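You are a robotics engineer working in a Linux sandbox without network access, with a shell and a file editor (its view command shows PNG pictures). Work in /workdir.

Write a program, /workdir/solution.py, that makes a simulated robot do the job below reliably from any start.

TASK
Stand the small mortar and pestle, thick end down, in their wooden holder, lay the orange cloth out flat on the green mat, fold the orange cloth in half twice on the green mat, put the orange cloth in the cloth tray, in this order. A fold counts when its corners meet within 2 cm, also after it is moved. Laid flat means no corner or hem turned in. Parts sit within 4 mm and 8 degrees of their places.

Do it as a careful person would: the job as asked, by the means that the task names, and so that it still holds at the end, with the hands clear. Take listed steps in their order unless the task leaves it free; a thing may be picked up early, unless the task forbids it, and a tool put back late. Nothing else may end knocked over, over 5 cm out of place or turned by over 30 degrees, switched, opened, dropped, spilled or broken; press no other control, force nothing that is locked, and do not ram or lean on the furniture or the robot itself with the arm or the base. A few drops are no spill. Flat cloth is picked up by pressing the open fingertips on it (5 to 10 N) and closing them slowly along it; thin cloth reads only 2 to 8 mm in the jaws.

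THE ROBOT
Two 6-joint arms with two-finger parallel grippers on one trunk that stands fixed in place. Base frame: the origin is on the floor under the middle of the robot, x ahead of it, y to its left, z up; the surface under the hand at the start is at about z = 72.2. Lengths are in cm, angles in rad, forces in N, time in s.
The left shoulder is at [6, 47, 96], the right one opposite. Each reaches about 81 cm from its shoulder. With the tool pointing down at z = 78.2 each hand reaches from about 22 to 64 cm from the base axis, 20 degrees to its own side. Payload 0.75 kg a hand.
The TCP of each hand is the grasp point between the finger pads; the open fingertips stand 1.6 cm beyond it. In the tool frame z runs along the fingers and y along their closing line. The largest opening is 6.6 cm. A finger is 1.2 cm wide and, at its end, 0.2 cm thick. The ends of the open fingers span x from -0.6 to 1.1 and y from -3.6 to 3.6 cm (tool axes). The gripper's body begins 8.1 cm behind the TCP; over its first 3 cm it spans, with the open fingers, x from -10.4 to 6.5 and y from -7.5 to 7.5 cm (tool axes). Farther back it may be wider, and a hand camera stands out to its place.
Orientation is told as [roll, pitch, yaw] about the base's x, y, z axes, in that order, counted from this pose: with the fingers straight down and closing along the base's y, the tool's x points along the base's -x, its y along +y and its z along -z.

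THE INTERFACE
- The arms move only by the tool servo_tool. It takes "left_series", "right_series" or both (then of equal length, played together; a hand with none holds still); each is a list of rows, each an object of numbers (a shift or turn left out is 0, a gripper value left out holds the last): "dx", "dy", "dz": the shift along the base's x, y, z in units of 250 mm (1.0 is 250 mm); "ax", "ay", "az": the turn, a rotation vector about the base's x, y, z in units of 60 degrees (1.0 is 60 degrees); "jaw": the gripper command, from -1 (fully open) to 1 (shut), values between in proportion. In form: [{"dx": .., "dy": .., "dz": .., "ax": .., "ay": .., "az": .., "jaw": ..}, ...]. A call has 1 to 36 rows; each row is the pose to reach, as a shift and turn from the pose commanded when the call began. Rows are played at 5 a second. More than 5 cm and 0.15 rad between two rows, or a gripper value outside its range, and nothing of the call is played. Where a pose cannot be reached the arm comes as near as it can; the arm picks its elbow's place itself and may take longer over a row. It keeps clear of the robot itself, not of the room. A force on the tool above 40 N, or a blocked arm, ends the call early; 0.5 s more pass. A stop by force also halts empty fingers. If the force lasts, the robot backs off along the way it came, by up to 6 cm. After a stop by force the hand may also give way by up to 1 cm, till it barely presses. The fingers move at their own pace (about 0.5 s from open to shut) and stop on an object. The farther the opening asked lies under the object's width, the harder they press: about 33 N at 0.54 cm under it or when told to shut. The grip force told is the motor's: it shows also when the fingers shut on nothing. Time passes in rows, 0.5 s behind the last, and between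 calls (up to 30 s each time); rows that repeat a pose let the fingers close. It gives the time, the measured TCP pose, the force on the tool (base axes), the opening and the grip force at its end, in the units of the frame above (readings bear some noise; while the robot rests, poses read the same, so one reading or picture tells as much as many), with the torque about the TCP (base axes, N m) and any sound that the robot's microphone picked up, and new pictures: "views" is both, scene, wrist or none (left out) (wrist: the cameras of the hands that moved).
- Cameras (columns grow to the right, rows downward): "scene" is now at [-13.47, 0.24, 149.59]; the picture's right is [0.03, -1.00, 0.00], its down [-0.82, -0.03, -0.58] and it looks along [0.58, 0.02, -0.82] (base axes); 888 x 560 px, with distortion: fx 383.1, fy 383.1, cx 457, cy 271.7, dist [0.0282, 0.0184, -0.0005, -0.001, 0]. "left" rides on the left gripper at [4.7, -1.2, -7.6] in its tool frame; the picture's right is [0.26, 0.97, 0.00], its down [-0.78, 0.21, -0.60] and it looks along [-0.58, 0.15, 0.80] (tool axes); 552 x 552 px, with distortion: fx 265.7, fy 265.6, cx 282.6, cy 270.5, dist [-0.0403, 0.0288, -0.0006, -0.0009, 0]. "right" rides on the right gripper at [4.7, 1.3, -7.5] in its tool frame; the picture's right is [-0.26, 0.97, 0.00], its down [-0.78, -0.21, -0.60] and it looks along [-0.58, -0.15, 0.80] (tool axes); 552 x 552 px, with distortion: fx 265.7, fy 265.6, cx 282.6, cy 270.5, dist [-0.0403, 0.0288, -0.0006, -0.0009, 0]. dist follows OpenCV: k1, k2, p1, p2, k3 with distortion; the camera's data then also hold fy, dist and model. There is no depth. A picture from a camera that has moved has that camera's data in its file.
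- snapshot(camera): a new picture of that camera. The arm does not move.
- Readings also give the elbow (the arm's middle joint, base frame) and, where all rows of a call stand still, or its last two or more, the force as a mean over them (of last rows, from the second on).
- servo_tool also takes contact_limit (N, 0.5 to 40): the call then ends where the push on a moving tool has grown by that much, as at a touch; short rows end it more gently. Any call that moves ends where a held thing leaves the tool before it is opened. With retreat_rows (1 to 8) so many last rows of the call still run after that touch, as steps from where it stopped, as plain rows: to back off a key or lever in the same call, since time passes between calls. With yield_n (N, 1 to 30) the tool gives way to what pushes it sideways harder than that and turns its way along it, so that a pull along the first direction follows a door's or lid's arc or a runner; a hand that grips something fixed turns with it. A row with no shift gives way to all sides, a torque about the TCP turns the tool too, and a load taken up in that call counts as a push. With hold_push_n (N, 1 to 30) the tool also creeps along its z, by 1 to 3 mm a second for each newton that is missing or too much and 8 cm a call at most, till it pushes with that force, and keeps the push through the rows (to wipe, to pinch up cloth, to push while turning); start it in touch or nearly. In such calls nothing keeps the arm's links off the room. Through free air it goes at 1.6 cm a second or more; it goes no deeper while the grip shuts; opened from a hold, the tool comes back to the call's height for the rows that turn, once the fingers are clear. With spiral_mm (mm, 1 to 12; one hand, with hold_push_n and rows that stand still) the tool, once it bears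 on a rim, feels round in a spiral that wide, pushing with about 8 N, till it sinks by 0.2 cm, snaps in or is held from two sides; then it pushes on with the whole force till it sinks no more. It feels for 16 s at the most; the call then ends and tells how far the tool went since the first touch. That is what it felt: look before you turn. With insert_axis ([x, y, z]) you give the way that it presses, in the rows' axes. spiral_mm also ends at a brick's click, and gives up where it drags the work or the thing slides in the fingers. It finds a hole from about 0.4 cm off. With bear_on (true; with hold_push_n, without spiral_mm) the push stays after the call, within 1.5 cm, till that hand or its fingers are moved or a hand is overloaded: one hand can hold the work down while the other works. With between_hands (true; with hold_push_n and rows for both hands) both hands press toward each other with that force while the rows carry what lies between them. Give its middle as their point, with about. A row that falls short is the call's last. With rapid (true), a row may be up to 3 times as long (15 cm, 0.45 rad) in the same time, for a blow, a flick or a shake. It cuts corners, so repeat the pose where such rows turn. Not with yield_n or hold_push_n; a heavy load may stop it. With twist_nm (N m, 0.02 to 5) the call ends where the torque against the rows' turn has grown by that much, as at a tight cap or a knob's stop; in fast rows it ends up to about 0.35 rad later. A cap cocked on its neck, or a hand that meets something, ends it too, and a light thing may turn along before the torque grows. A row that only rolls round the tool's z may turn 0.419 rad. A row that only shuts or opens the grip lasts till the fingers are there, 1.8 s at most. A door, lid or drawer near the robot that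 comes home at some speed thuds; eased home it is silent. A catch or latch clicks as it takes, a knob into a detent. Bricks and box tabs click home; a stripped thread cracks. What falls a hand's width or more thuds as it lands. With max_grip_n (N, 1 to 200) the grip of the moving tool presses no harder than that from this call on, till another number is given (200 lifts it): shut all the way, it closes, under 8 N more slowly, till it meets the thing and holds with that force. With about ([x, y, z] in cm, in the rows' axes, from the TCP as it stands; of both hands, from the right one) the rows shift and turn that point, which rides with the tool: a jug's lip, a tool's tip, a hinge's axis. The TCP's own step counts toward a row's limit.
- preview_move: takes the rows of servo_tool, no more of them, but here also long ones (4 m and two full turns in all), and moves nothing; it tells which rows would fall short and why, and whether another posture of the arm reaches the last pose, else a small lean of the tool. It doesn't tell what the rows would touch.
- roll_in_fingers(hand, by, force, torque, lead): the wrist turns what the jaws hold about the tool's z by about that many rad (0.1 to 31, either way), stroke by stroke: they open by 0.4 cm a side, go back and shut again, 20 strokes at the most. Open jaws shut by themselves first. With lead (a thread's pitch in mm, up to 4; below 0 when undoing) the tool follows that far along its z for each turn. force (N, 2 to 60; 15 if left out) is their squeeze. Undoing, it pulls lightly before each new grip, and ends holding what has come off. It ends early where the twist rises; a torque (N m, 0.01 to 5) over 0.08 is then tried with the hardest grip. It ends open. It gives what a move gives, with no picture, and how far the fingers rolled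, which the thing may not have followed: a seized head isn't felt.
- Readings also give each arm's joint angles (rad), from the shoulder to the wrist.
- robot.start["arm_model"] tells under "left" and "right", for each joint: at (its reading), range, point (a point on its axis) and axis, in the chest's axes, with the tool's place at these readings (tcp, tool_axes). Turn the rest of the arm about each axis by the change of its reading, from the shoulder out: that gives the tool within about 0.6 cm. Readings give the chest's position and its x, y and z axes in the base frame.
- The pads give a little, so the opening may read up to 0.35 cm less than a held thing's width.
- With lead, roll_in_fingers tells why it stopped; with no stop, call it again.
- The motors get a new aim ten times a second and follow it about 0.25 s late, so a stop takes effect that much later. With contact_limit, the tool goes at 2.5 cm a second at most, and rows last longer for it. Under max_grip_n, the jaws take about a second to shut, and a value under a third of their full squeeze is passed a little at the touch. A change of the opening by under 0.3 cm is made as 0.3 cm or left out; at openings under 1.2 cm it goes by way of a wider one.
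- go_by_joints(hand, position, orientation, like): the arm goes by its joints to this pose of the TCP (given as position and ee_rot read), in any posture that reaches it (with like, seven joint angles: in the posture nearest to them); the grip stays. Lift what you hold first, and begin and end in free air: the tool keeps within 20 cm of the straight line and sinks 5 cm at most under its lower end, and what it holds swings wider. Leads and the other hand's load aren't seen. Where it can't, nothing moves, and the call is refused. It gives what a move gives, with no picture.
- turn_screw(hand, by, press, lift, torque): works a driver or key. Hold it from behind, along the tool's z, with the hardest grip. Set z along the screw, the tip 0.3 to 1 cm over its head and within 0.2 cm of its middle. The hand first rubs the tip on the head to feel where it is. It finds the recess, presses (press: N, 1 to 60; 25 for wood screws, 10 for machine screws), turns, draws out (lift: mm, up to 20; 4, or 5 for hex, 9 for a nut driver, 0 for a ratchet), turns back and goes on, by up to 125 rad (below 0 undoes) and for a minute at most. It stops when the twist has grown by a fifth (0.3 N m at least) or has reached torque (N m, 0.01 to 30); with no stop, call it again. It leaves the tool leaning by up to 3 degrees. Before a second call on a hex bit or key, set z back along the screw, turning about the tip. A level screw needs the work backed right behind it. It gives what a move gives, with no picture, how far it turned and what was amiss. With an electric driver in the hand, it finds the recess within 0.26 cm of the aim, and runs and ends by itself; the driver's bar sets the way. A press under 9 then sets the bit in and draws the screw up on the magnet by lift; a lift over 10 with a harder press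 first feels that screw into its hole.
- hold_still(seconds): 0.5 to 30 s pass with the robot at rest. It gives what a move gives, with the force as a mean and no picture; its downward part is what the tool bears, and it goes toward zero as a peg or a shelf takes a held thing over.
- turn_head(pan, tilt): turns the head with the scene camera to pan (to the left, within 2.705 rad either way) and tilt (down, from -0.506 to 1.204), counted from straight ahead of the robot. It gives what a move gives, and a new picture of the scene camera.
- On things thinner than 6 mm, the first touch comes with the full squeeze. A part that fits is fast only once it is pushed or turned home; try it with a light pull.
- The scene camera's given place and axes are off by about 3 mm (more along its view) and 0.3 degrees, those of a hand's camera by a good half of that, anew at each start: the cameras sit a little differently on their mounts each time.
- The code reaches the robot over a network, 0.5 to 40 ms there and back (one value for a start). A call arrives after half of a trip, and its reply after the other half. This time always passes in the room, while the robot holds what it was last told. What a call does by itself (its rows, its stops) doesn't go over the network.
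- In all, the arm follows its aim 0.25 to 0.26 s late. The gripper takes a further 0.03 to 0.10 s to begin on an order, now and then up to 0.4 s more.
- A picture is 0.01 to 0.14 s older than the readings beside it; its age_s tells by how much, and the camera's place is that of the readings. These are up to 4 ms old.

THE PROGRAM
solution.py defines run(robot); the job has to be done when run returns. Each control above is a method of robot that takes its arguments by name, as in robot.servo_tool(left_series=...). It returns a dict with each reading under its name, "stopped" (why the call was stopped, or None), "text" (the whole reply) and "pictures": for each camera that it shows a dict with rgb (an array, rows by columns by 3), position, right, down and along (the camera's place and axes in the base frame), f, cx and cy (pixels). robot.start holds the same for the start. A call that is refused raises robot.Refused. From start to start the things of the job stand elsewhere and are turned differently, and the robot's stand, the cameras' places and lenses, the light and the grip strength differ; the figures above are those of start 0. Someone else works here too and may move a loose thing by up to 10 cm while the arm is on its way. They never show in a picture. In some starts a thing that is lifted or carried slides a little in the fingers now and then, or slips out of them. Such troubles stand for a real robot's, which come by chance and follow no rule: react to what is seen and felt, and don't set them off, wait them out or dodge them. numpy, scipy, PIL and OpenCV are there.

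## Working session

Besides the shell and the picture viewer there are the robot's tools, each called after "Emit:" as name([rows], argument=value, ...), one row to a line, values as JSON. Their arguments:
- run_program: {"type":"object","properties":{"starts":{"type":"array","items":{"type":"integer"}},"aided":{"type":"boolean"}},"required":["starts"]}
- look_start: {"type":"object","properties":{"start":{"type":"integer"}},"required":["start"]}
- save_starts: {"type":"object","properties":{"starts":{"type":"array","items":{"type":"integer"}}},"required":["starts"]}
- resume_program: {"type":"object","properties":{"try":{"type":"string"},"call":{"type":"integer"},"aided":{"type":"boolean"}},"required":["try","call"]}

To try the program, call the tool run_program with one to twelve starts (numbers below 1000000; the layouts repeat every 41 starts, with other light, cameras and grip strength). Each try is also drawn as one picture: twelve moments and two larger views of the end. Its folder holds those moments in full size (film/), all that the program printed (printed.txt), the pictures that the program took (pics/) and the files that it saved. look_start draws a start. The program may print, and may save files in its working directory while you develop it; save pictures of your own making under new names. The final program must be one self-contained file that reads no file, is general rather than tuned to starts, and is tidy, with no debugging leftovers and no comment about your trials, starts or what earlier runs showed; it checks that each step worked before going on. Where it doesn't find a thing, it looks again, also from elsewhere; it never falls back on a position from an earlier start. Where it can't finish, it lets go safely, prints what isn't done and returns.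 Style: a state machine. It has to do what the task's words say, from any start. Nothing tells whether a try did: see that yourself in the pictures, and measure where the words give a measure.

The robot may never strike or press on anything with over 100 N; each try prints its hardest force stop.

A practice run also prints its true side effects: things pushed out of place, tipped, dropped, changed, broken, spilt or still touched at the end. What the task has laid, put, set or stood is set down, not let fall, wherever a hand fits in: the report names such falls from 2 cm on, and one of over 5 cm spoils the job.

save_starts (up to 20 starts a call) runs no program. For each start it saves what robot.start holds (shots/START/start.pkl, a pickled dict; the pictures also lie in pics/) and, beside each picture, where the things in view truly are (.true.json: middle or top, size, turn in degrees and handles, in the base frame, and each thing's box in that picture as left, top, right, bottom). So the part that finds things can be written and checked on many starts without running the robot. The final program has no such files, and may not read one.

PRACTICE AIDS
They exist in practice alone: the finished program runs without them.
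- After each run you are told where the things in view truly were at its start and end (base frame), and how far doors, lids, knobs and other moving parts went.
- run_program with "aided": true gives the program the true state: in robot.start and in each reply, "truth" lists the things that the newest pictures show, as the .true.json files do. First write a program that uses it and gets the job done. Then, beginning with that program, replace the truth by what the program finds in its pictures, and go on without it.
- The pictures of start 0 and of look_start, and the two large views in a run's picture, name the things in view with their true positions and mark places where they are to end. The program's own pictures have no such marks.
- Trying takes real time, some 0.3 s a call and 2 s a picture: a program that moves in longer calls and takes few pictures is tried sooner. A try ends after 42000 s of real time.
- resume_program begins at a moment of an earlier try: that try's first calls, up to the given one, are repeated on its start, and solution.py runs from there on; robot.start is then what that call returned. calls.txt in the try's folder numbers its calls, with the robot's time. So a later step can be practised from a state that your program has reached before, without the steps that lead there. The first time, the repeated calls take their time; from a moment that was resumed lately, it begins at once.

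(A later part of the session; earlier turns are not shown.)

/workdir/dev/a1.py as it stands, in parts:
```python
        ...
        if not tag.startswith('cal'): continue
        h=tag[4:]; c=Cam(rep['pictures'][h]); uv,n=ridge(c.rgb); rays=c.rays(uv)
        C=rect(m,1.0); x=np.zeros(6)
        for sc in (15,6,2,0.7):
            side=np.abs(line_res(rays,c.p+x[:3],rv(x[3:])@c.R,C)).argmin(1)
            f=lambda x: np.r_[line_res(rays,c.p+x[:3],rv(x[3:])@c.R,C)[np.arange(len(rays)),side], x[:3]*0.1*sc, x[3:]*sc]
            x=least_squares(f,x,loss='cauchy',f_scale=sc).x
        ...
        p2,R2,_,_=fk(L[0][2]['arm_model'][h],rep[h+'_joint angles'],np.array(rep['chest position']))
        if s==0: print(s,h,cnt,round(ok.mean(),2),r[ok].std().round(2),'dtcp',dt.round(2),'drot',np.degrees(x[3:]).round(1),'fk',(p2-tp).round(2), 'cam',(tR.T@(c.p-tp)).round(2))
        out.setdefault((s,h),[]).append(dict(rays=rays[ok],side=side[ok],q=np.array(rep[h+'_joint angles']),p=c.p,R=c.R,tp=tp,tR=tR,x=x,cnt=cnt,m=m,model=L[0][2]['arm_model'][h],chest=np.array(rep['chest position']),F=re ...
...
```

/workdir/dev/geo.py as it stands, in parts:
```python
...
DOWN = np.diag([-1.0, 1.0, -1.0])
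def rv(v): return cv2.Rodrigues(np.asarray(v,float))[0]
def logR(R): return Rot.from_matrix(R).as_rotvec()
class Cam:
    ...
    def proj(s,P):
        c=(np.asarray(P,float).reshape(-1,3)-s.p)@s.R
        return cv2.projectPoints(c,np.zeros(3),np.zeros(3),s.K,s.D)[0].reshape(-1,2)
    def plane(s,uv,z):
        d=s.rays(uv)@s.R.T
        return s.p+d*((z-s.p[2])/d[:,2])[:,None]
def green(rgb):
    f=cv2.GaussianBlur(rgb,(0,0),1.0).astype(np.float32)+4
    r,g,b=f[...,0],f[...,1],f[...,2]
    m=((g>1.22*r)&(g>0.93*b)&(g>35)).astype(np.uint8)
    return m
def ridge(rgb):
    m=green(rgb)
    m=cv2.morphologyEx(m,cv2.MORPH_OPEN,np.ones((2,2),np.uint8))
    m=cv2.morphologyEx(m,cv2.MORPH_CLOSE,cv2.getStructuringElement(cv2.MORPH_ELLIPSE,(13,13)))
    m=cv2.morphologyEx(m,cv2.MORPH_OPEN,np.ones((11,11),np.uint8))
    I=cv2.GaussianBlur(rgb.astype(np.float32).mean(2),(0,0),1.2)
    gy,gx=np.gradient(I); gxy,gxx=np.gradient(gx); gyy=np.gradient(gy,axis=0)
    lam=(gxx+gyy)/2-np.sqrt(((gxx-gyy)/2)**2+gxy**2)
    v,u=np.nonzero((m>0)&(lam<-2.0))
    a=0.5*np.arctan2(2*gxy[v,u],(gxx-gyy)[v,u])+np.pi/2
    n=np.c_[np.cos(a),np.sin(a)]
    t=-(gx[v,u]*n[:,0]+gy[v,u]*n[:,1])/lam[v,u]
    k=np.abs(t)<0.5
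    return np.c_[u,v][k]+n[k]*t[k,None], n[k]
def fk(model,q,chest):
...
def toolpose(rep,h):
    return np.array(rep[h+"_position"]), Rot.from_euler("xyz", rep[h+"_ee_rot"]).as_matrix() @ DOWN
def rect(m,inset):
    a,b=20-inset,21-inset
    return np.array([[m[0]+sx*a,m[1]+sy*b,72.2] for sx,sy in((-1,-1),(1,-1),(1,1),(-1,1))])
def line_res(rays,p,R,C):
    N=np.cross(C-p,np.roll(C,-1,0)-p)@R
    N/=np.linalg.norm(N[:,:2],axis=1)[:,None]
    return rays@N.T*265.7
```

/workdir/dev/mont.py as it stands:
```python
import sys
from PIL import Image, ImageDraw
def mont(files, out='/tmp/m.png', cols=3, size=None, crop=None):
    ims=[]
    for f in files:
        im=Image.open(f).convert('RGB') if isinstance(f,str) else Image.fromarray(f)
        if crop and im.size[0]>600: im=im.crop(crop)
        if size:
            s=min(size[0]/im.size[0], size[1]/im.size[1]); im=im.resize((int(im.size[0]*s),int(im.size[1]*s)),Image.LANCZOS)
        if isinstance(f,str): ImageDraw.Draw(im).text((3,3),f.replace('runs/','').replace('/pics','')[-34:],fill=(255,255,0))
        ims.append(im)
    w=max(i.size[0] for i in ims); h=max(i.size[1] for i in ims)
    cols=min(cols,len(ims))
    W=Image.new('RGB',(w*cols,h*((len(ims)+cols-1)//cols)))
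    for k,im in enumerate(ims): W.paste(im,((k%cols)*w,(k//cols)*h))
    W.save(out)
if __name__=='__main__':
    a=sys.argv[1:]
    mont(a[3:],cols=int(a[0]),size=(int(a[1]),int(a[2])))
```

View /tmp/m.png

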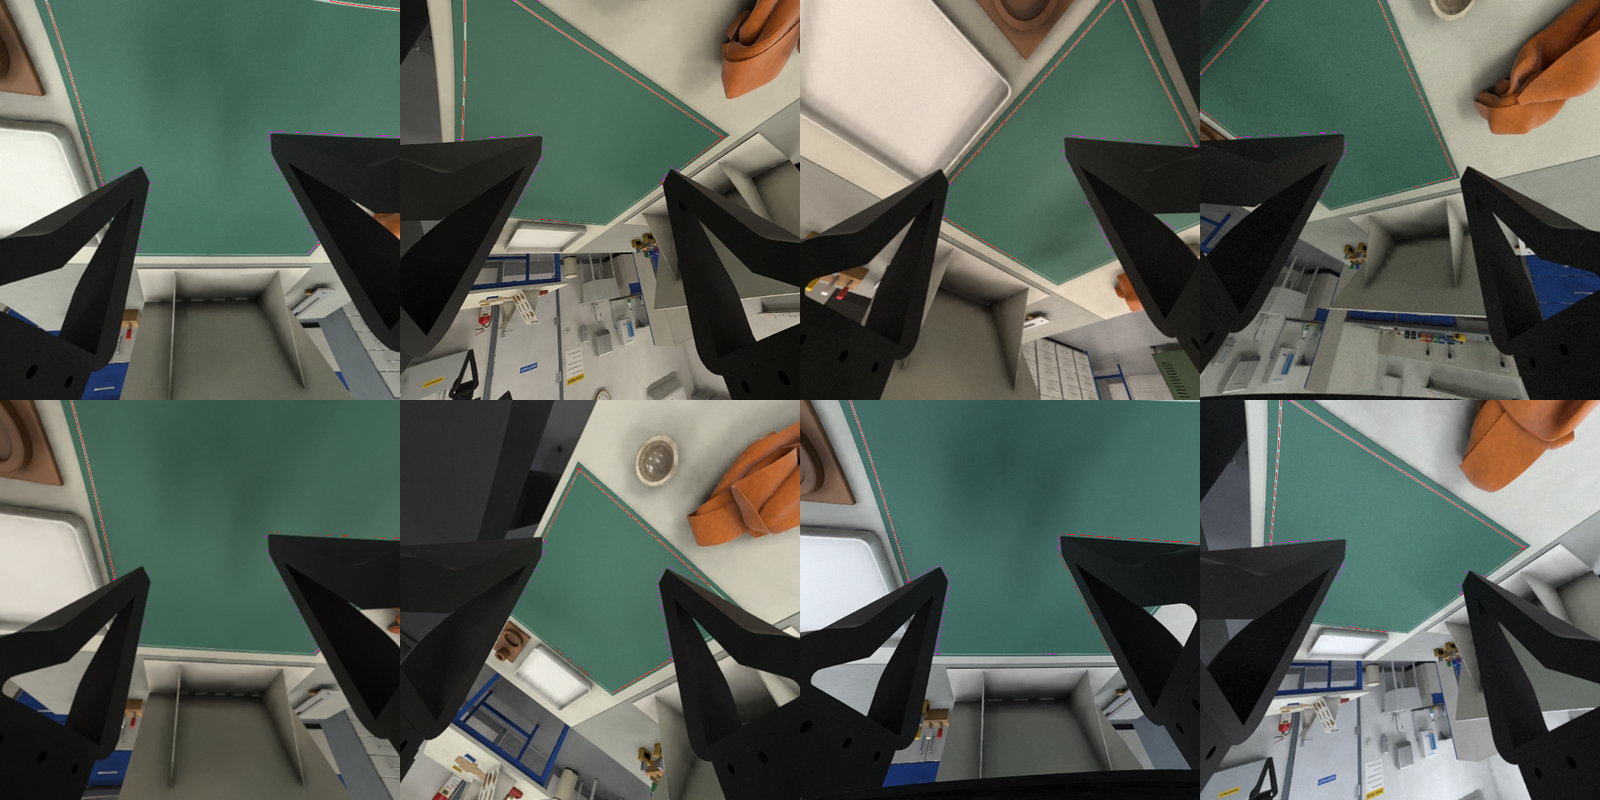

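```bash
cd /workdir/dev && python3 - <<'EOF'
import re
s=open('geo.py').read()
a=s.index('def ridge'); b=s.index('def fk')
s=s[:a]+'''def samp(I,uv):
    uv=np.asarray(uv,np.float32).reshape(-1,1,2)
    return cv2.remap(I,uv,None,cv2.INTER_LINEAR,borderMode=cv2.BORDER_REPLICATE)[:,0]
def ridge(rgb):
    m=cv2.morphologyEx(green(rgb),cv2.MORPH_OPEN,np.ones((9,9),np.uint8))
    near=cv2.dilate(m,np.ones((17,17),np.uint8))
    I=cv2.GaussianBlur(rgb.astype(np.float32).mean(2),(0,0),0.9)
    Is=cv2.GaussianBlur(I,(0,0),1.2)
    gy,gx=np.gradient(I)
    J=[cv2.GaussianBlur(a,(0,0),2.5) for a in (gx*gx,gx*gy,gy*gy)]
    v,u=np.nonzero((near>0)&(J[0]+J[2]>6))
    a=0.5*np.arctan2(2*J[1][v,u],(J[0]-J[2])[v,u]); n=np.c_[np.cos(a),np.sin(a)]; p=np.c_[u,v].astype(float)
    out=[]
    for k in range(0,len(p),30000):
        P,N=p[k:k+30000],n[k:k+30000]
        pr=np.array([samp(I,P+N*t) for t in range(-7,8)]).T
        c=pr[:,7]; cur=pr[:,6]+pr[:,8]-2*c
        lo=np.c_[pr[:,:7].min(1),pr[:,8:].min(1)]
        ok=(c>pr[:,6])&(c>=pr[:,8])&(c-lo.max(1)>6)&(c>1.25*lo.min(1))&(lo.min(1)>0.62*lo.max(1))
        ok&=(samp(m,P+N*7)>0)|(samp(m,P-N*7)>0)
        t=(pr[:,6]-pr[:,8])/(2*np.minimum(cur,-1e-3))
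        out.append((P+N*t[:,None])[ok])
    return np.vstack(out),None
'''+s[b:]
open('geo.py','w').write(s)
s=open('a1.py').read()
s=s.replace("x[:3]*0.1*sc, x[3:]*sc]","x[:3]*1.0*sc, x[3:]*10*sc]").replace("if s==0: print(s,h,cnt,round(ok.mean(),2),r[ok].std().round(2),'dtcp',dt.round(2),'drot',np.degrees(x[3:]).round(1),'fk',(p2-tp).round(2), 'cam',(tR.T@(c.p-tp)).round(2))","if ok.mean()<0.8 or np.abs(dt).max()>2: print(s,h,cnt,round(ok.mean(),2),r[ok].std().round(2),'dtcp',dt.round(2),'drot',np.degrees(x[3:]).round(1))")
open('a1.py','w').write(s)
EOF
python3 a1.py
cat > a2.py <<'EOF'
from geo import *
out=pickle.load(open('/tmp/cal.pkl','rb'))
J=[0,1,3,4,5,6]
def torques(d):
    p,R,ax,pt=fk(d['model'],d['q'],d['chest'])
    ms=[(1,0.8,pt[1]*0.3+pt[3]*0.7),(3,0.32,(pt[3]+pt[4])/2),(4,0.42,(pt[4]+pt[5])/2),(5,0.12,pt[5]*0.6+pt[6]*0.4),(6,0.65,p-R[:,2]*9.5-R[:,0]*1.0)]
    tau=np.zeros(7)
    for k,m,c in ms:
        for j in range(k+1): tau[j]+=np.cross((c-pt[j])/100,[0,0,-9.81*m])@ax[j]
    d['ax'],d['pt'],d['tau']=ax[J],pt[J],tau[J]
def apply(d,dq,mount):
    R=np.eye(3);t=np.zeros(3)
    for a,c,q in zip(d['ax'],d['pt'],dq):
        r=rv(a*q); t=t+R@(c-r@c); R=R@r
    return R@(d['p']+d['tR']@mount[:3])+t, R@rv(d['tR']@mount[3:])@d['R']
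def res(d,dq,mount,inset=1.0):
    p,R=apply(d,dq,mount); r=d['rays'][::4]
    return line_res(r,p,R,rect(d['m'],inset))[np.arange(len(r)),d['side'][::4]]
if __name__=='__main__':
  for key,D in out.items():
    for d in D: torques(d)
    n=len(D)
    def f(x):
        e=x[25:].reshape(n,6)
        return np.concatenate([res(d,x[:6]+x[6:12]*d['tau']+x[12:18]*np.tanh(d['tau']/0.03)+e[i],x[18:24],x[24])/0.25 for i,d in enumerate(D)]+[x[:6]/0.05,x[6:12]/0.03,x[12:18]/0.02,x[18:21]/0.2,x[21:24]/0.004,x[25:]/0.003])
    x=np.zeros(25+6*n); x[24]=1
    from scipy.sparse import lil_matrix
    rows=[len(d['rays'][::4]) for d in D]; S=lil_matrix((sum(rows)+24+6*n,len(x))); o=0
    for i,k in enumerate(rows): S[o:o+k,:25]=1; S[o:o+k,25+6*i:31+6*i]=1; o+=k
    for j in range(24): S[o+j,j]=1
    for j in range(6*n): S[o+24+j,25+j]=1
    from scipy.optimize._numdiff import approx_derivative
    for it in range(6):
        r=f(x); Jm=approx_derivative(f,x,method='2-point',sparsity=S,f0=r).toarray()
        x=x-np.linalg.solve(Jm.T@Jm,Jm.T@r)
    print(key,'rms',f(x)[:o].std()*0.25,'inset',x[24].round(3),'\n off',np.degrees(x[:6]),'comp',np.degrees(x[6:12]),'\n lash',np.degrees(x[12:18]),'mount',x[18:21],np.degrees(x[21:24]),'\n e',np.degrees(x[25:].reshape(n,6).std(0)))
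EOF
python3 a2.py
```

```text
0 right [288 189   0  89] 0.74 0.17 dtcp [ 0.29 -0.14 -1.54] drot [-0.9 -2.4  3.9]
0 right [372 198  27 208] 0.97 0.29 dtcp [ 4.27  0.69 -1.49] drot [-1.4  4.3  3.4]
0 right [172 173 102 425] 0.73 0.33 dtcp [ 1.14  0.18 -0.68] drot [-0.4 -0.9  3.8]
0 right [297 118  15  99] 0.8 0.29 dtcp [-1.31  1.5  -0.56] drot [-2.8 -4.1  2.3]
0 right [163 171  53   0] 0.79 0.14 dtcp [ 0.8   1.15 -0.87] drot [-2.1 -1.7  4.3]
0 right [249  85  43 186] 0.72 0.3 dtcp [2.95 1.96 1.1 ] drot [-4.6  1.6  4.1]
0 right [283  93  57 263] 0.78 0.24 dtcp [ 2.18  0.45 -0.63] drot [-1.2  0.7  3.6]
0 right [279  66   8 217] 0.72 0.2 dtcp [23.28  1.42 -4.43] drot [-2.2 36.5  5.2]
0 right [313  82  50 103] 0.75 0.25 dtcp [1.12 1.63 0.17] drot [-4.  -1.6  3.8]
0 right [221 118  87 334] 0.67 0.37 dtcp [ 1.81  0.33 -0.7 ] drot [-0.8 -0.4  3.2]
0 right [369 106  36 120] 0.79 0.29 dtcp [1.54 1.31 0.85] drot [-3.9 -0.3  4.8]
0 right [190  30  71 139] 0.77 0.25 dtcp [2.16 0.83 1.73] drot [-3.7  1.4  5.4]
0 right [349  99  26 165] 0.76 0.26 dtcp [2.24 1.76 1.04] drot [-4.5  0.4  4.5]
0 left [ 49 104 398 193] 0.76 0.31 dtcp [ 0.91 -0.74  0.59] drot [ 2.6  0.5 -1.7]
0 left [ 41 119 321 234] 0.89 0.25 dtcp [ 0.79 -0.03 -2.2 ] drot [ 0.8 -1.7  0.7]
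0 left [ 70  78 253  60] 0.62 0.32 dtcp [ 2.85 -0.46  0.38] drot [2.4 1.6 0.4]
4 right [  0 357   5  12] 0.97 0.11 dtcp [ 6.24  0.87 -7.67] drot [5.6 8.9 6.9]
4 right [398 259  26  27] 0.93 0.11 dtcp [-2.62 -0.1   0.3 ] drot [-2.4 -5.9  2.3]
4 right [230 143   4   0] 0.78 0.1 dtcp [ 0.09  0.08 -1.09] drot [-3.1 -1.6  1.7]
4 right [303  51   5 206] 0.75 0.2 dtcp [18.33  1.27 -6.38] drot [-4.6 33.   5.7]
4 left [ 33  67 294   0] 0.74 0.22 dtcp [-4.54 -1.48  2.18] drot [ 3.5 -3.6 -0.7]
4 left [  7  73 348   0] 0.75 0.26 dtcp [-0.5  -0.12  3.31] drot [ 2.7  2.  -2.8]
4 left [  9  72 292 166] 0.81 0.26 dtcp [ 3.14 -1.6   2.01] drot [ 3.3  3.9 -2. ]
4 left [ 37 117 379 208] 0.77 0.28 dtcp [ 1.35 -0.89  1.12] drot [ 2.   1.7 -2.2]
4 left [ 41 120 376 221] 0.83 0.27 dtcp [ 2.36 -0.76  0.57] drot [ 1.1  2.5 -1.4]
4 left [208 163 358   1] 0.74 0.1 dtcp [-0.14 -0.44  0.3 ] drot [-0.2 -1.1 -0.8]
4 left [ 83  72 250  45] 0.89 0.24 dtcp [-0.26 -0.58 -2.17] drot [-1.  -1.3 -0.8]
4 left [139 115 248 175] 0.68 0.1 dtcp [-0.06 -0.41  0.26] drot [-0.1 -1.1 -0.8]
4 left [180  80 257   3] 0.76 0.24 dtcp [-0.68 -0.42 -1.24] drot [-0.3 -1.5 -0.7]
4 left [246 113 284   0] 0.73 0.12 dtcp [-0.21 -0.47  0.32] drot [-0.2 -1.2 -0.9]
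15 right [372 191  19 192] 0.99 0.28 dtcp [ 4.88  0.22 -1.36] drot [-5.6  4.2  3. ]
15 right [255  47   4 212] 0.72 0.2 dtcp [27.04  2.36 -4.95] drot [-7.8 39.   7.9]
15 right [280 122  15 206] 0.93 0.23 dtcp [ 3.23 -0.17 -0.16] drot [-4.7  0.4  3.4]
15 right [300  71  30 241] 0.82 0.35 dtcp [3.88 0.87 1.02] drot [-7.2  3.4  5.1]
15 right [286 104  36 191] 0.83 0.27 dtcp [ 2.67  0.82 -0.55] drot [-7.1  0.8  4.1]
15 right [351  95  41  89] 0.82 0.23 dtcp [2.08 0.64 1.02] drot [-6.9 -0.3  5.8]
15 left [108  33 236 326] 0.69 0.24 dtcp [ 0.53 -5.27  0.04] drot [ 5.8 -0.1 -1.5]
15 left [ 40  66 312   0] 0.78 0.14 dtcp [-0.26 -0.36 -0.84] drot [-0.3  0.3 -2.4]
15 left [137 112  60 157] 0.57 0.4 dtcp [ 0.63 -0.2   0.31] drot [ 0.2  1.2 -2.1]
15 left [217  37 273 304] 0.77 0.14 dtcp [-0.17  1.94 -1.1 ] drot [-4.5 -1.1 -2. ]
15 left [102  95 246 282] 0.78 0.32 dtcp [ 0.84 -0.02 -0.43] drot [-0.7  1.  -2. ]
17 right [278 189   3   1] 0.54 0.16 dtcp [-2.15  1.41  1.76] drot [-2.8 -0.2  0.5]
17 right [218  73 213 385] 0.73 0.3 dtcp [ 0.43 -1.46 -1.56] drot [ 1.4 -2.2  1.8]
17 right [285 148  28  94] 0.84 0.26 dtcp [-2.82  1.03 -0.19] drot [-4.1 -5.  -0.6]
17 right [143 199  34   0] 0.81 0.19 dtcp [-7.86  0.53  2.03] drot [-5.  -8.8 -1.3]
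17 right [246  85  44  62] 0.73 0.31 dtcp [0.98 0.17 1.23] drot [-4.1  0.5  3.2]
17 right [253  66  32 201] 0.69 0.25 dtcp [2.55 1.71 1.52] drot [-5.6  2.6  2. ]
17 right [293  54   8 239] 0.67 0.34 dtcp [1.62 0.99 0.73] drot [-4.7  1.6  2.1]
17 right [342 113  79  67] 0.74 0.12 dtcp [ 0.19  0.19 -0.23] drot [-2.1 -2.5  1. ]
17 right [311  62  32 105] 0.64 0.3 dtcp [3.18 1.18 1.15] drot [-5.1  2.6  2.7]
17 right [359 292   3   6] 0.73 0.12 dtcp [ 6.03  5.31 18.23] drot [-7.6 18.4 -1.6]
17 right [222 104  94 378] 0.65 0.35 dtcp [ 1.47  0.26 -0.28] drot [-1.9  0.1  0.9]
17 right [352 114  20 112] 0.75 0.25 dtcp [1.17 0.81 1.18] drot [-5.   0.5  2.7]
17 right [345 107  35 155] 0.76 0.33 dtcp [2.13 1.12 1.59] drot [-5.3  1.6  2.4]
17 left [ 32  74 322   0] 0.77 0.19 dtcp [ 0.38  0.46 -1.18] drot [ 1.4  1.5 -0.7]
17 left [192 118 211 290] 0.75 0.13 dtcp [ 0.33  0.26 -0.17] drot [ 2.1  0.2 -1. ]
17 left [166  41 293 288] 0.75 0.18 dtcp [ 0.24  2.78 -1.44] drot [-2.5  0.4 -1.2]
17 left [ 93 116 238 325] 0.78 0.33 dtcp [ 1.09  0.49 -0.57] drot [ 1.7  2.7 -1.2]
17 left [ 45 184 409   0] 0.78 0.17 dtcp [-0.87  0.76 -1.86] drot [ 1.7 -3.8 -1.4]
17 left [ 41 102 294 207] 0.87 0.24 dtcp [ 0.41  0.38 -2.12] drot [ 1.2  1.2 -1.1]
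17 left [ 95 122 111 361] 0.61 0.34 dtcp [ 1.25  0.46 -0.22] drot [ 1.8  2.6 -1.2]
17 left [221 173 267   0] 0.7 0.13 dtcp [ 0.18  0.19 -0.2 ] drot [ 2.2 -0.  -0.2]
17 left [ 90 125  74 176] 0.52 0.38 dtcp [ 1.48  0.22 -0.16] drot [ 2.2  3.  -1.3]
17 left [158  95 251 296] 0.85 0.24 dtcp [ 0.46  0.39 -2.2 ] drot [ 1.1  0.8 -1. ]
(0, 'right') rms 2.4275767868339626 inset 10.785 
 off [  1.301  37.247 -17.754   0.862  -4.564  -1.71 ] comp [  0.     -3.349   2.371 -35.727   7.998  -0.816] 
 lash [ 0.     5.96  -2.841  1.495 -1.957 -3.379] mount [-9.324 -1.598  4.06 ] [-2.471  0.189 -0.304] 
 e [3.237 4.745 7.823 3.125 8.073 2.39 ]
(0, 'left') rms 0.22894827569838455 inset 0.95 
 off [ 1.336  1.608  2.937 -2.712 -1.176  2.23 ] comp [ 0.    -0.377 -0.802 -0.114  2.845  0.035] 
 lash [ 0.     0.257  0.47   0.034 -0.405  0.019] mount [-0.328  0.136  0.317] [-0.345  0.025 -0.037] 
 e [0.526 0.524 0.635 0.485 0.786 0.53 ]
(4, 'right') rms 0.9950146460488949 inset 8.539 
 off [  5.118  40.732 -46.806  -1.628 -12.931   3.491] comp [  0.     -4.481  15.65  -16.948 -31.844  -0.35 ] 
 lash [ 0.     6.517 -7.489 -0.178  3.813 -2.672] mount [-6.418 -1.786 -3.395] [ 0.117 -1.683 -0.193] 
 e [2.325 4.087 6.971 1.856 7.171 3.049]
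(4, 'left') rms 0.3999350068428214 inset 1.294 
 off [ 1.535  2.983 -6.609 -2.916 -0.112  1.311] comp [ 0.    -0.394  1.625  0.212 14.479 -0.183] 
 lash [ 0.     0.477 -1.057  0.122 -0.991  0.277] mount [-0.201 -0.2    0.483] [1.467 0.233 0.039] 
 e [0.689 0.767 1.255 0.594 1.23  0.759]
(15, 'right') rms 1.5815747072313313 inset 8.21 
 off [ 4.144 29.032  0.721 -3.572 -0.033  1.594] comp [ 0.    -2.774 -3.649  5.094 15.242 -0.159] 
 lash [ 0.     4.645  0.115 -1.665 -2.302 -1.417] mount [-5.462 -2.876  4.312] [-1.826  0.208 -0.056] 
 e [3.278 4.163 5.935 3.64  4.974 3.639]
(15, 'left') rms 0.32816341810543925 inset 1.145 
 off [ 0.798  0.216  9.524 -0.858 -2.065 -1.   ] comp [ 0.    -0.373 -2.494  0.235  2.5    0.185] 
 lash [ 0.     0.035  1.524  0.22  -0.462 -0.298] mount [-1.03   0.198  0.673] [0.701 0.953 0.018] 
 e [0.764 0.676 0.78  0.775 0.944 0.866]
(17, 'right') rms 0.6759899070351447 inset 3.067 
 off [ 1.621 19.197 -7.012 -2.78  -0.801  1.51 ] comp [  0.     -2.427   1.566 -11.985  -1.257  -0.713] 
 lash [ 0.     3.072 -1.122  0.813 -3.099 -3.246] mount [-1.79  -0.342 -1.364] [-0.492  1.387 -0.012] 
 e [1.451 2.522 1.686 1.346 3.076 1.493]
(17, 'left') rms 0.32961243960924264 inset 0.38 
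 off [-0.535  0.     5.351 -0.843  2.399 -1.554] comp [ 0.    -0.115 -1.966 -4.38  -6.144 -0.227] 
 lash [ 0.     0.     0.856  0.577  1.24  -0.837] mount [-0.076 -0.04   0.063] [0.476 0.845 0.057] 
 e [0.907 0.682 1.118 1.036 1.061 1.123]
```

```bash
cd /workdir/dev && python3 - <<'EOF'
s=open('geo.py').read()
a=s.index('def samp'); b=s.index('def fk')
s=s[:a]+'''from scipy.ndimage import gaussian_filter1d
def samp(I,uv):
    return cv2.remap(I,np.asarray(uv,np.float32),None,cv2.INTER_CUBIC,borderMode=cv2.BORDER_CONSTANT)
def disk(r): return cv2.getStructuringElement(cv2.MORPH_ELLIPSE,(2*r+1,2*r+1))
def ridge(c):
    m=cv2.morphologyEx(green(c.rgb),cv2.MORPH_CLOSE,disk(5))
    m=cv2.morphologyEx(m,cv2.MORPH_OPEN,disk(4))
    I=cv2.GaussianBlur(c.rgb.astype(np.float32).mean(2),(0,0),0.5)
    UV=[];S=[]
    ts=np.arange(-26,7.01,0.25)
    for ct in cv2.findContours(m,cv2.RETR_EXTERNAL,cv2.CHAIN_APPROX_NONE)[0]:
        if cv2.contourArea(ct)<600: continue
        P=gaussian_filter1d(ct[:,0].astype(float),3,axis=0,mode='wrap')
        T=np.roll(P,-4,0)-np.roll(P,4,0); T/=np.linalg.norm(T,axis=1)[:,None]+1e-9
        P,T=P[::3],T[::3]; N=np.c_[-T[:,1],T[:,0]]
        A=c.plane(P,72.2); tw=(c.plane(P+T,72.2)-A)[:,:2]; nw=(c.plane(P+N,72.2)-A)[:,:2]
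        tw/=np.linalg.norm(tw,axis=1)[:,None]+1e-9
        nw-=tw*(nw*tw).sum(1)[:,None]; sc=1/(np.linalg.norm(nw,axis=1)+1e-9)
        dots=(nw*sc[:,None])@np.array([[0,-1],[1,0],[0,1],[-1,0]]).T
        pr=np.mean([samp(I,(P+k*T)[:,None]+N[:,None]*ts[:,None]) for k in(-2,-1,0,1,2)],0)
        for p,n,d,s,f in zip(P,N,dots,sc,pr):
            if d.max()<0.93 or not 2.2<s<18: continue
            base=np.interp(-1.3*s-3,ts,f)
            if base<25 or f[ts>3].min()<1.2*base: continue
            w=np.nonzero((ts>-1.3*s-2)&(ts<-0.6*s+2))[0]
            pk=[i for i in w if f[i]>f[i-1] and f[i]>=f[i+1] and f[i]>1.12*base and f[i]-f[i:i+int(4*s)].min()>0.35*(f[i]-base)]
            if not pk: continue
            i=pk[0]; lvl=(f[i]+max(base,f[i:i+int(4*s)].min()))/2
            a=b=i
            while a>0 and f[a-1]>lvl: a-=1
            while b<len(f)-1 and f[b+1]>lvl: b+=1
            UV.append(p+n*np.average(ts[a:b+1],weights=f[a:b+1]-lvl)); S.append(d.argmax())
    return np.array(UV),np.array(S)
'''+s[b:]
open('geo.py','w').write(s)
s=open('a1.py').read()
s=s.replace("uv,n=ridge(c.rgb)","uv,side=ridge(c)").replace("            side=np.abs(line_res(rays,c.p+x[:3],rv(x[3:])@c.R,C)).argmin(1)\n","")
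open('a1.py','w').write(s)
s=open('a2.py').read().replace('[::4]','[::2]')
open('a2.py','w').write(s)
EOF
python3 a1.py | head -20; python3 a2.py
```

```text
(0, 'right') rms 0.0835184370916339 inset 0.679 
 off [ 0.852 -0.066  1.127 -2.309 -0.676 -2.326] comp [ 0.     0.031 -0.382  0.418  0.763  0.03 ] 
 lash [ 0.    -0.011  0.18  -0.049 -0.014  0.083] mount [ 0.028 -0.035  0.073] [ 0.182 -0.075 -0.011] 
 e [0.046 0.056 0.047 0.043 0.063 0.066]
(0, 'left') rms 0.07354094737860307 inset 0.835 
 off [ 1.086 -0.139  0.145 -3.008 -0.74   2.13 ] comp [ 0.     0.002  0.026 -0.075 -0.479  0.01 ] 
 lash [ 0.    -0.022  0.023  0.036  0.065  0.136] mount [-0.    -0.208  0.192] [-0.185 -0.071  0.01 ] 
 e [0.043 0.04  0.053 0.045 0.038 0.049]
(4, 'right') rms 0.07534621290583461 inset 0.81 
 off [ 0.762  0.925 -0.711 -2.749  1.429 -0.307] comp [ 0.    -0.057 -0.03  -0.278  0.091 -0.013] 
 lash [ 0.     0.148 -0.114  0.011 -0.038  0.025] mount [ 0.039  0.029 -0.202] [ 0.051  0.01  -0.003] 
 e [0.039 0.032 0.036 0.049 0.03  0.047]
(4, 'left') rms 0.06775979736021866 inset 0.839 
 off [ 0.561 -0.29   0.528 -0.923 -0.119 -0.171] comp [ 0.     0.033 -0.287  0.044  0.558 -0.01 ] 
 lash [ 0.    -0.046  0.084  0.074  0.004 -0.013] mount [ 0.14  -0.131 -0.11 ] [-0.07  -0.124  0.011] 
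 e [0.05  0.045 0.037 0.037 0.036 0.03 ]
(15, 'right') rms 0.07446047829940887 inset 0.779 
 off [ 1.531  0.704  0.683 -5.611  1.121 -0.563] comp [ 0.     0.008 -0.408  0.603 -0.542  0.01 ] 
 lash [ 0.     0.113  0.109 -0.052 -0.09   0.264] mount [-0.228 -0.156 -0.235] [0.136 0.08  0.004] 
 e [0.094 0.138 0.127 0.051 0.112 0.085]
(15, 'left') rms 0.076761495100492 inset 0.868 
 off [ 0.277 -0.464  0.613 -0.398 -1.307 -1.679] comp [ 0.     0.03  -0.036 -0.199  0.114 -0.028] 
 lash [ 0.    -0.074  0.098  0.033  0.01  -0.106] mount [ 0.201 -0.151 -0.137] [-0.073  0.011  0.022] 
 e [0.04  0.047 0.039 0.028 0.049 0.074]
(17, 'right') rms 0.07850174614991146 inset 0.722 
 off [ 0.994  0.305  0.321 -3.16   0.783  0.419] comp [ 0.     0.029 -0.283  0.441  0.375  0.009] 
 lash [ 0.     0.049  0.051 -0.071  0.009  0.077] mount [ 0.2    0.206 -0.404] [ 0.033 -0.127 -0.014] 
 e [0.072 0.067 0.057 0.063 0.062 0.057]
(17, 'left') rms 0.08438271001042373 inset 0.853 
 off [-0.206  0.704 -0.44  -0.731  1.639 -1.157] comp [ 0.    -0.058 -0.03  -0.139 -1.04   0.052] 
 lash [ 0.     0.113 -0.07   0.014  0.096  0.17 ] mount [ 0.01  -0.168 -0.111] [-0.292  0.14   0.028] 
 e [0.09  0.08  0.105 0.056 0.083 0.099]
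```

```bash
cd /workdir/dev && cat > a3.py <<'EOF'
from a2 import *
def apply2(d,dq,mount,ex):
    R=np.eye(3);t=np.zeros(3)
    for a,c,q in zip(d['ax'],d['pt'],dq):
        r=rv(a*q); t=t+R@(c-r@c); R=R@r
    u=d['pt'][2]-d['pt'][1]; v=d['pt'][4]-d['pt'][2]
    p=R@(d['p']+d['tR']@mount[:3])+t+ex[:3]+ex[3]*u/30+ex[4]*v/30; Rc=R@rv(d['tR']@mount[3:])@d['R']
    B=rv([ex[5],ex[6],0])
    return B@(p-d['pt'][0])+d['pt'][0],B@Rc
for mode in ('basic','comp','full'):
  print(mode)
  for key,D in out.items():
    for d in D: torques(d)
    def f(x):
        o=[]
        for d in D:
            p,R=apply2(d,x[:6]+x[6:12]*d['tau']+x[12:18]*np.tanh(d['tau']/0.03),x[18:24],x[25:]); r=d['rays'][::3]
            o.append(line_res(r,p,R,rect(d['m'],x[24]+0.85))[np.arange(len(r)),d['side'][::3]])
        return np.r_[np.concatenate(o)/0.8,x/sig]
    sig=np.r_[[0.05]*6,[0.005 if mode!='basic' else 1e-6]*6,[0.003 if mode!='basic' else 1e-6]*6,[0.2]*3,[0.004]*3,0.1,[0.3 if mode=='full' else 1e-5]*5,[0.005 if mode=='full' else 1e-6]*2]
    x=least_squares(f,np.zeros(32),x_scale=sig,max_nfev=6).x
    print(key,'rms %.2f'%(f(x)[:-32].std()*0.8),'inset %.2f'%(x[24]+.85),'mount',x[18:21].round(2),*(['base',x[25:28].round(2),'len',x[28:30].round(2),'tilt',np.degrees(x[30:]).round(2),'comp',np.degrees(x[7:11]).round(2)] if mode=='full' else []))
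EOF
python3 a3.py
```

```text
basic
(0, 'right') rms 0.29 inset 0.86 mount [-0.23 -0.06  0.21]
(0, 'left') rms 0.24 inset 0.87 mount [-0.1  -0.16  0.21]
(4, 'right') rms 0.34 inset 0.84 mount [ 0.06 -0.05 -0.05]
(4, 'left') rms 0.37 inset 0.95 mount [ 0.01 -0.03 -0.26]
(15, 'right') rms 2.08 inset 1.09 mount [-0.37 -0.03 -0.09]
(15, 'left') rms 0.26 inset 0.89 mount [ 0.26 -0.04 -0.21]
(17, 'right') rms 0.55 inset 0.81 mount [-0.04  0.15 -0.21]
(17, 'left') rms 0.53 inset 0.79 mount [ 0.11 -0.16 -0.1 ]
comp
(0, 'right') rms 0.24 inset 0.85 mount [-0.14 -0.05  0.03]
(0, 'left') rms 0.20 inset 0.88 mount [-0.08 -0.15  0.23]
(4, 'right') rms 0.25 inset 0.81 mount [ 0.14  0.   -0.14]
(4, 'left') rms 0.32 inset 0.92 mount [-0.03 -0.06 -0.05]
(15, 'right') rms 1.68 inset 1.03 mount [-0.17 -0.15 -0.56]
(15, 'left') rms 0.22 inset 0.89 mount [ 0.21 -0.06 -0.19]
(17, 'right') rms 0.45 inset 0.80 mount [ 0.1   0.18 -0.44]
(17, 'left') rms 0.45 inset 0.77 mount [ 0.15 -0.15 -0.05]
full
(0, 'right') rms 0.17 inset 0.81 mount [-0.15 -0.15  0.14] base [-0.21  0.04 -0.01] len [ 0.08 -0.01] tilt [-0.03 -0.29] comp [-0.02 -0.03 -0.06 -0.27]
(0, 'left') rms 0.14 inset 0.87 mount [-0.03 -0.12  0.23] base [-0.05 -0.15  0.01] len [0.   0.07] tilt [0.08 0.25] comp [0.01 0.01 0.1  0.04]
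(4, 'right') rms 0.18 inset 0.79 mount [ 0.1   0.04 -0.13] base [ 0.29 -0.08  0.05] len [0.03 0.2 ] tilt [0.1  0.03] comp [ 0.    0.02 -0.03  0.01]
(4, 'left') rms 0.13 inset 0.85 mount [ 0.03 -0.1  -0.2 ] base [-0.42 -0.   -0.1 ] len [0.06 0.03] tilt [-0.09  0.39] comp [ 0.01 -0.    0.09  0.16]
(15, 'right') rms 1.07 inset 0.99 mount [ 0.12  0.03 -0.97] base [ 0.53 -0.89  0.61] len [ 0.48 -1.4 ] tilt [ 2.21 -1.74] comp [-0.45 -0.16 -0.37 -2.  ]
(15, 'left') rms 0.20 inset 0.87 mount [ 0.2  -0.04 -0.14] base [-0.13  0.03  0.06] len [ 0.03 -0.08] tilt [-0.03 -0.11] comp [ 0.   -0.08  0.06  0.09]
(17, 'right') rms 0.18 inset 0.80 mount [ 0.09  0.14 -0.3 ] base [ 0.1  -0.06  0.15] len [ 0.11 -0.01] tilt [-0.16 -0.62] comp [-0.02 -0.03 -0.13 -0.07]
(17, 'left') rms 0.21 inset 0.85 mount [ 0.13 -0.27 -0.02] base [0.49 0.16 0.14] len [0.08 0.23] tilt [-0.11 -0.05] comp [ 0.02  0.12  0.05 -0.07]
```

```bash
cd /workdir/dev && cat > a4.py <<'EOF'
from geo import *
from a2 import torques
J=[0,1,3,4,5,6]
for s in (0,4,15,17):
  L=pickle.load(open(f'../runs/003_start{s}/log.pkl','rb'))
  for h in ('left','right'):
    model=L[0][2]['arm_model'][h]; rows=[]; prev=L[0]
    for e in L[1:]:
        tag,cmd,rep=e
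        if np.allclose(cmd[h][0],prev[1][h][0]): prev=e; continue
        q=np.array(rep[h+'_joint angles']); p,R=toolpose(rep,h)
        d=dict(model=model,q=q,chest=np.array(rep['chest position'])); torques(d)
        Jm=np.vstack([np.cross(d['ax'],p-d['pt']).T,d['ax'].T])
        W=np.r_[np.array(rep[h+'_contact_force'])/100,rep[h+'_ft_torque']]
        v=np.linalg.solve(Jm,np.r_[cmd[h][0]-prev[1][h][0],logR(cmd[h][1]@prev[1][h][1].T)])
        if np.linalg.norm(p-cmd[h][0])<2: rows.append((Jm,p,R,cmd[h],Jm.T@W,d['tau'],v))
        else: print('short',tag,cmd[h][0],p)
        prev=e
    def err(x): return np.array([np.linalg.solve(r[0],np.r_[r[1]-r[3][0]-x[:3],logR(r[2]@(r[3][1]@rv(x[3:6])).T)]) for r in rows])
    T=np.array([r[4] for r in rows]); G=np.array([r[5] for r in rows]); V=np.array([r[6] for r in rows])
    f=lambda x:np.r_[(err(x)-T*x[6:12]-G*x[12:18]).ravel(),x[12:]*0.1]
    x=least_squares(f,np.zeros(18),loss='soft_l1',f_scale=0.003).x
    print(s,h,'off',x[:3].round(2),'R0',logR(L[0][1][h][1]@rv(x[3:6])@DOWN),'comp',x[6:12].round(4)*1000,'grav',(x[13:17]*1000).round(1),'\n   res',(f(x)[:-6].reshape(-1,6).std(0)*1000).round(1),'fric',np.median(-T*np.sign(V),0).round(2),'bias',np.array([(np.median(T[V[:,j]>0,j])+np.median(T[V[:,j]<0,j]))/2 for j in range(6)]).round(2),'sd',np.array([np.std(T[V[:,j]>0.1,j]) for j in range(6)]).round(2))
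EOF
python3 a4.py; python3 - <<'EOF'
import sys; sys.path.insert(0,'/workdir/dev')
from geo import *
d=pickle.load(open('/workdir/shots/0/start.pkl','rb')); c=Cam(d['pictures']['scene'])
print('leaflet top',c.plane([[333,104],[509,107]],98.5),'foot',c.plane([[355,199],[383,157]],72.2))
print('table',c.plane([[251,202],[185,335],[668,346]],72))
for z in (80,82,83.3): print('deck',c.plane([[340,339],[600,345]],z))
EOF
```

```text
0 left off [ 0.17 -0.08  0.33] R0 [ 0.001 -0.    -0.002] comp [ 1.5  0.9  3.   4.4 -0.  13.2] grav [ 0.8  2.1 15.7 23.8] 
   res [3.8 8.6 3.7 3.4 4.7 6.1] fric [ 0.08 -0.39  2.45  0.1  -0.59 -0.  ] bias [-0.01  0.13  0.23  0.06  0.35  0.01] sd [0.28 0.81 0.56 0.14 1.45 0.04]
0 right off [0.12 0.22 1.06] R0 [ 0.005 -0.004  0.004] comp [  1.3  -6.5   2.6   7.6  -0.5 -23.2] grav [ 2.8  1.6  8.3 21.8] 
   res [ 3.1 13.1  4.9  3.8  3.9  5.3] fric [ 0.16  0.02  2.91  0.03 -1.69 -0.01] bias [0.04 0.54 0.15 0.03 0.18 0.02] sd [0.19 1.16 0.69 0.12 1.36 0.03]
4 left off [ 0.18 -0.05  0.77] R0 [-0.    -0.005 -0.   ] comp [ 1.6  0.5  3.  10.5 -1.3 62. ] grav [ 0.7  2.2 12.5  8.8] 
   res [ 2.5 10.7  3.2  3.6  3.9  5.3] fric [ 0.21 -0.16  3.15  0.04 -1.44  0.01] bias [-0.02  0.48  0.21  0.01  0.44 -0.01] sd [0.35 1.16 0.56 0.15 1.66 0.02]
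4 right off [0.24 0.2  0.88] R0 [ 0.004 -0.007  0.003] comp [  0.6   1.7   3.2   3.1  -1.6 -42.1] grav [ 0.5  3.6 10.1  9.2] 
   res [ 2.8 10.1  3.2  3.8  4.4  5.7] fric [ 0.09 -0.12  2.35  0.1  -0.76 -0.03] bias [0.09 0.31 0.13 0.01 0.35 0.02] sd [0.2  0.77 0.68 0.07 1.3  0.03]
15 left off [ 0.18 -0.06  0.34] R0 [ 0.     0.001 -0.001] comp [ 1.1  5.4  2.9  3.2 -0.9 -4. ] grav [0.7 3.1 8.1 3.2] 
   res [3.7 8.5 5.7 2.6 5.6 3.9] fric [ 0.16 -0.1   2.16  0.04 -0.37 -0.  ] bias [ 0.04  0.25 -0.07 -0.05  0.57 -0.  ] sd [0.2  0.69 0.57 0.17 1.24 0.02]
15 right off [-0.07 -0.06  0.93] R0 [ 0.008 -0.002  0.004] comp [  6.1   7.2   2.   -9.6  -1.5 -23.8] grav [ 1.6  2.1 19.2  6.2] 
   res [ 3.7 12.1  8.4  4.3  5.8  7. ] fric [ 0.16  0.19  2.59  0.01 -1.1   0.01] bias [-0.06  0.42 -0.02 -0.05 -0.14  0.  ] sd [0.19 0.87 0.66 0.09 1.53 0.04]
17 left off [ 0.15 -0.13  0.28] R0 [-0.    -0.001 -0.002] comp [  0.5   1.3   3.    3.9  -1.3 -11.4] grav [ 0.5  3.2 17.4 24.1] 
   res [3.4 8.6 4.8 2.6 4.9 5. ] fric [ 0.07 -0.28  2.48  0.07 -0.25  0.  ] bias [ 0.05  0.09  0.15  0.01  0.42 -0.01] sd [0.32 0.69 0.78 0.16 1.43 0.03]
17 right off [-0.01  0.15  1.01] R0 [ 0.008 -0.002  0.005] comp [  4.9  -1.6   2.6   9.6  -0.6 -42.2] grav [ 2.4  0.6 12.1 23.9] 
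   res [ 3.2 12.4  4.8  4.1  4.2  6.1] fric [ 0.1  -0.11  2.82  0.07 -1.7  -0.02] bias [ 0.03  0.35  0.04  0.03  0.11 -0.01] sd [0.16 0.89 0.57 0.04 1.38 0.04]
leaflet top [[69.397 31.804 98.5  ]
 [69.806 -9.132 98.5  ]] foot [[65.509 31.836 72.2  ]
 [84.181 26.519 72.2  ]]
table [[ 63.336  60.574  72.   ]
 [ 22.454  60.713  72.   ]
 [ 23.143 -44.215  72.   ]]
deck [[ 18.67   24.359  80.   ]
 [ 19.07  -26.625  80.   ]]
deck [[ 17.747  23.665  82.   ]
 [ 18.135 -25.853  82.   ]]
deck [[ 17.146  23.215  83.3  ]
 [ 17.527 -25.351  83.3  ]]
```

```bash
cd /workdir/dev && python3 - <<'EOF'
s=open('a4.py').read()
a=s.index('    f=lambda x')
s=s[:a]+'''    S=np.tanh(V/0.02); Wt=np.abs(V)>0.1
    f=lambda x:np.r_[((err(x)+S*x[6:12]-G*x[12:18])*Wt).ravel(),x[12:]*0.1,logR(L[0][1][h][1]@rv(x[3:6])@DOWN)*30]
    x=least_squares(f,np.zeros(18),loss='soft_l1',f_scale=0.002).x
    print(s,h,'off',x[:3].round(2),'dead',x[6:12].round(4)*1000,'grav',(x[13:17]*1000).round(1),'res',(np.median(np.abs(f(x)[:-9].reshape(-1,6)),0)*1500).round(1))
'''
open('a4.py','w').write(s)
EOF
python3 a4.py
```

```text
0 left off [ 0.11 -0.03  0.39] dead [1.1 7.8 6.6 4.3 4.2 2.1] grav [ 2.3  1.9 -2.3  9.1] res [2.  1.8 2.4 0.  0.9 2.9]
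0 right off [0.2  0.05 1.02] dead [ 0.4 13.   6.9  7.   3.5  1. ] grav [  2.7   1.1 -27.7  -2.6] res [2.2 2.4 3.5 1.2 3.9 4.8]
4 left off [0.13 0.06 0.73] dead [ 1.  11.7  8.5  1.7  3.6  1.7] grav [  2.2   1.5   1.1 -10.4] res [1.9 1.4 1.5 0.  3.  1.8]
4 right off [0.2  0.   0.92] dead [0.2 9.8 7.3 4.6 4.2 0.2] grav [  2.3   2.8 -11.7 -14.4] res [2.7 3.  1.6 1.7 3.4 7.2]
15 left off [0.06 0.04 0.39] dead [1.7 9.6 6.2 1.7 2.5 3.2] grav [2.7 1.4 3.  0.8] res [3.  2.1 3.5 0.  2.3 2.9]
15 right off [-0.05 -0.31  1.  ] dead [2.2 9.2 5.9 5.9 2.5 4.8] grav [  2.7   0.6 -15.3  -9.8] res [4.8 5.  3.6 1.6 3.5 5. ]
17 left off [ 0.05 -0.02  0.31] dead [1.2 7.6 6.1 2.7 4.9 2.9] grav [ 2.2  2.5  9.4 12.1] res [1.8 3.7 1.8 0.8 1.  3.2]
17 right off [ 0.11 -0.07  1.06] dead [ 1.6 13.1  8.1  6.2  4.5  2.4] grav [ 3.3 -0.1 -8.8 -4.4] res [1.4 3.8 1.9 1.7 4.6 4.2]
```

```bash
cd /workdir/dev && cat > a5.py <<'EOF'
from geo import *
from mont import mont
for h in ('left','right'):
    rows=[];ims=[]
    for s in range(20):
        d=pickle.load(open(f'../shots/{s}/start.pkl','rb')); c=Cam(d['pictures'][h]); tp,tR=toolpose(d,h)
        I=cv2.GaussianBlur(c.rgb.max(2),(0,0),0.7)
        dark=(I<62).astype(np.uint8); dark[:150]=0; dark[300:]=0
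        n,l,st,_=cv2.connectedComponentsWithStats(dark); k=np.argsort(-st[1:,4])[:2]+1; k=sorted(k,key=lambda i:st[i,0])
        tips=[]
        for i,sg in zip(k,(1,-1)):
            v,u=np.nonzero(l==i); j=np.argmax(sg*u*0.7-v); tips+=[u[j],v[j]]
        rows.append(np.r_[tR.T@(c.p-tp),np.degrees(logR(tR.T@c.R)),c.K[0,0],tips]); ims.append(c.rgb[150:300,160:420])
    print(h); print(np.array(rows).round(1)[[0,1,2,3,4,7,15,17]])
mont(ims[:12],cols=4,size=(390,300))
EOF
python3 a5.py
```

```text
left
[[  4.7  -1.1  -7.5 -31.2 -24.1  72.5 265.7 194.  189.  373.  234. ]
 [  4.6  -1.2  -7.5 -31.2 -24.1  72.5 265.7 198.  188.  373.  232. ]
 [  4.7  -1.1  -7.5 -31.2 -24.   72.4 265.7 191.  190.  371.  235. ]
 [  4.6  -1.2  -7.5 -31.1 -23.9  72.4 265.7 188.  186.  365.  231. ]
 [  4.6  -1.1  -7.5 -31.1 -24.   72.4 265.7 197.  187.  370.  230. ]
 [  4.7  -1.2  -7.5 -31.1 -24.1  72.4 265.7 195.  195.  370.  237. ]
 [  4.6  -1.1  -7.5 -31.2 -23.9  72.4 265.7 194.  191.  368.  233. ]
 [  4.6  -1.1  -7.5 -31.1 -24.   72.5 265.7 199.  194.  372.  237. ]]
right
[[  4.7   1.3  -7.6 -25.8 -33.4 100.8 265.7 194.  231.  375.  186. ]
 [  4.8   1.3  -7.6 -25.7 -33.4 100.8 265.7 194.  234.  370.  189. ]
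 [  4.7   1.3  -7.6 -25.8 -33.3 100.8 265.7 193.  233.  363.  190. ]
 [  4.7   1.3  -7.6 -25.7 -33.4 100.8 265.7 192.  227.  372.  181. ]
 [  4.7   1.3  -7.6 -25.6 -33.5 100.7 265.7 193.  234.  366.  191. ]
 [  4.7   1.3  -7.6 -25.7 -33.4 100.7 265.7 197.  233.  367.  190. ]
 [  4.7   1.3  -7.6 -25.8 -33.2 100.7 265.7 196.  231.  372.  186. ]
 [  4.7   1.3  -7.6 -25.7 -33.3 100.8 265.7 193.  231.  360.  189. ]]
```

```bash
cd /workdir/dev && cat > a5.py <<'EOF'
from geo import *
from mont import mont
ims=[]
for h in ('left','right'):
    acc=[]
    for s in range(20):
        d=pickle.load(open(f'../shots/{s}/start.pkl','rb')); c=Cam(d['pictures'][h]); tp,tR=toolpose(d,h)
        acc.append(c.rgb)
    for im in (np.median(acc,0).astype(np.uint8),acc[16]):
        im=(255*(im/255.)**0.6).astype(np.uint8)
        im=cv2.resize(im[160:300,150:420],None,fx=3,fy=3,interpolation=cv2.INTER_CUBIC)
        for x in (-0.6,0.6):
          for y in (-3.3,3.3):
            for z in (1.6,0):
                u=(c.proj(tp+tR@[x,y,z])[0]-[150,160])*3+1
                cv2.circle(im,tuple(int(round(a)) for a in u),2,(255,0,0) if z else (0,0,255),-1)
        ims.append(im)
mont(ims,cols=2)
EOF
python3 a5.py
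```

```text
(no output)
```

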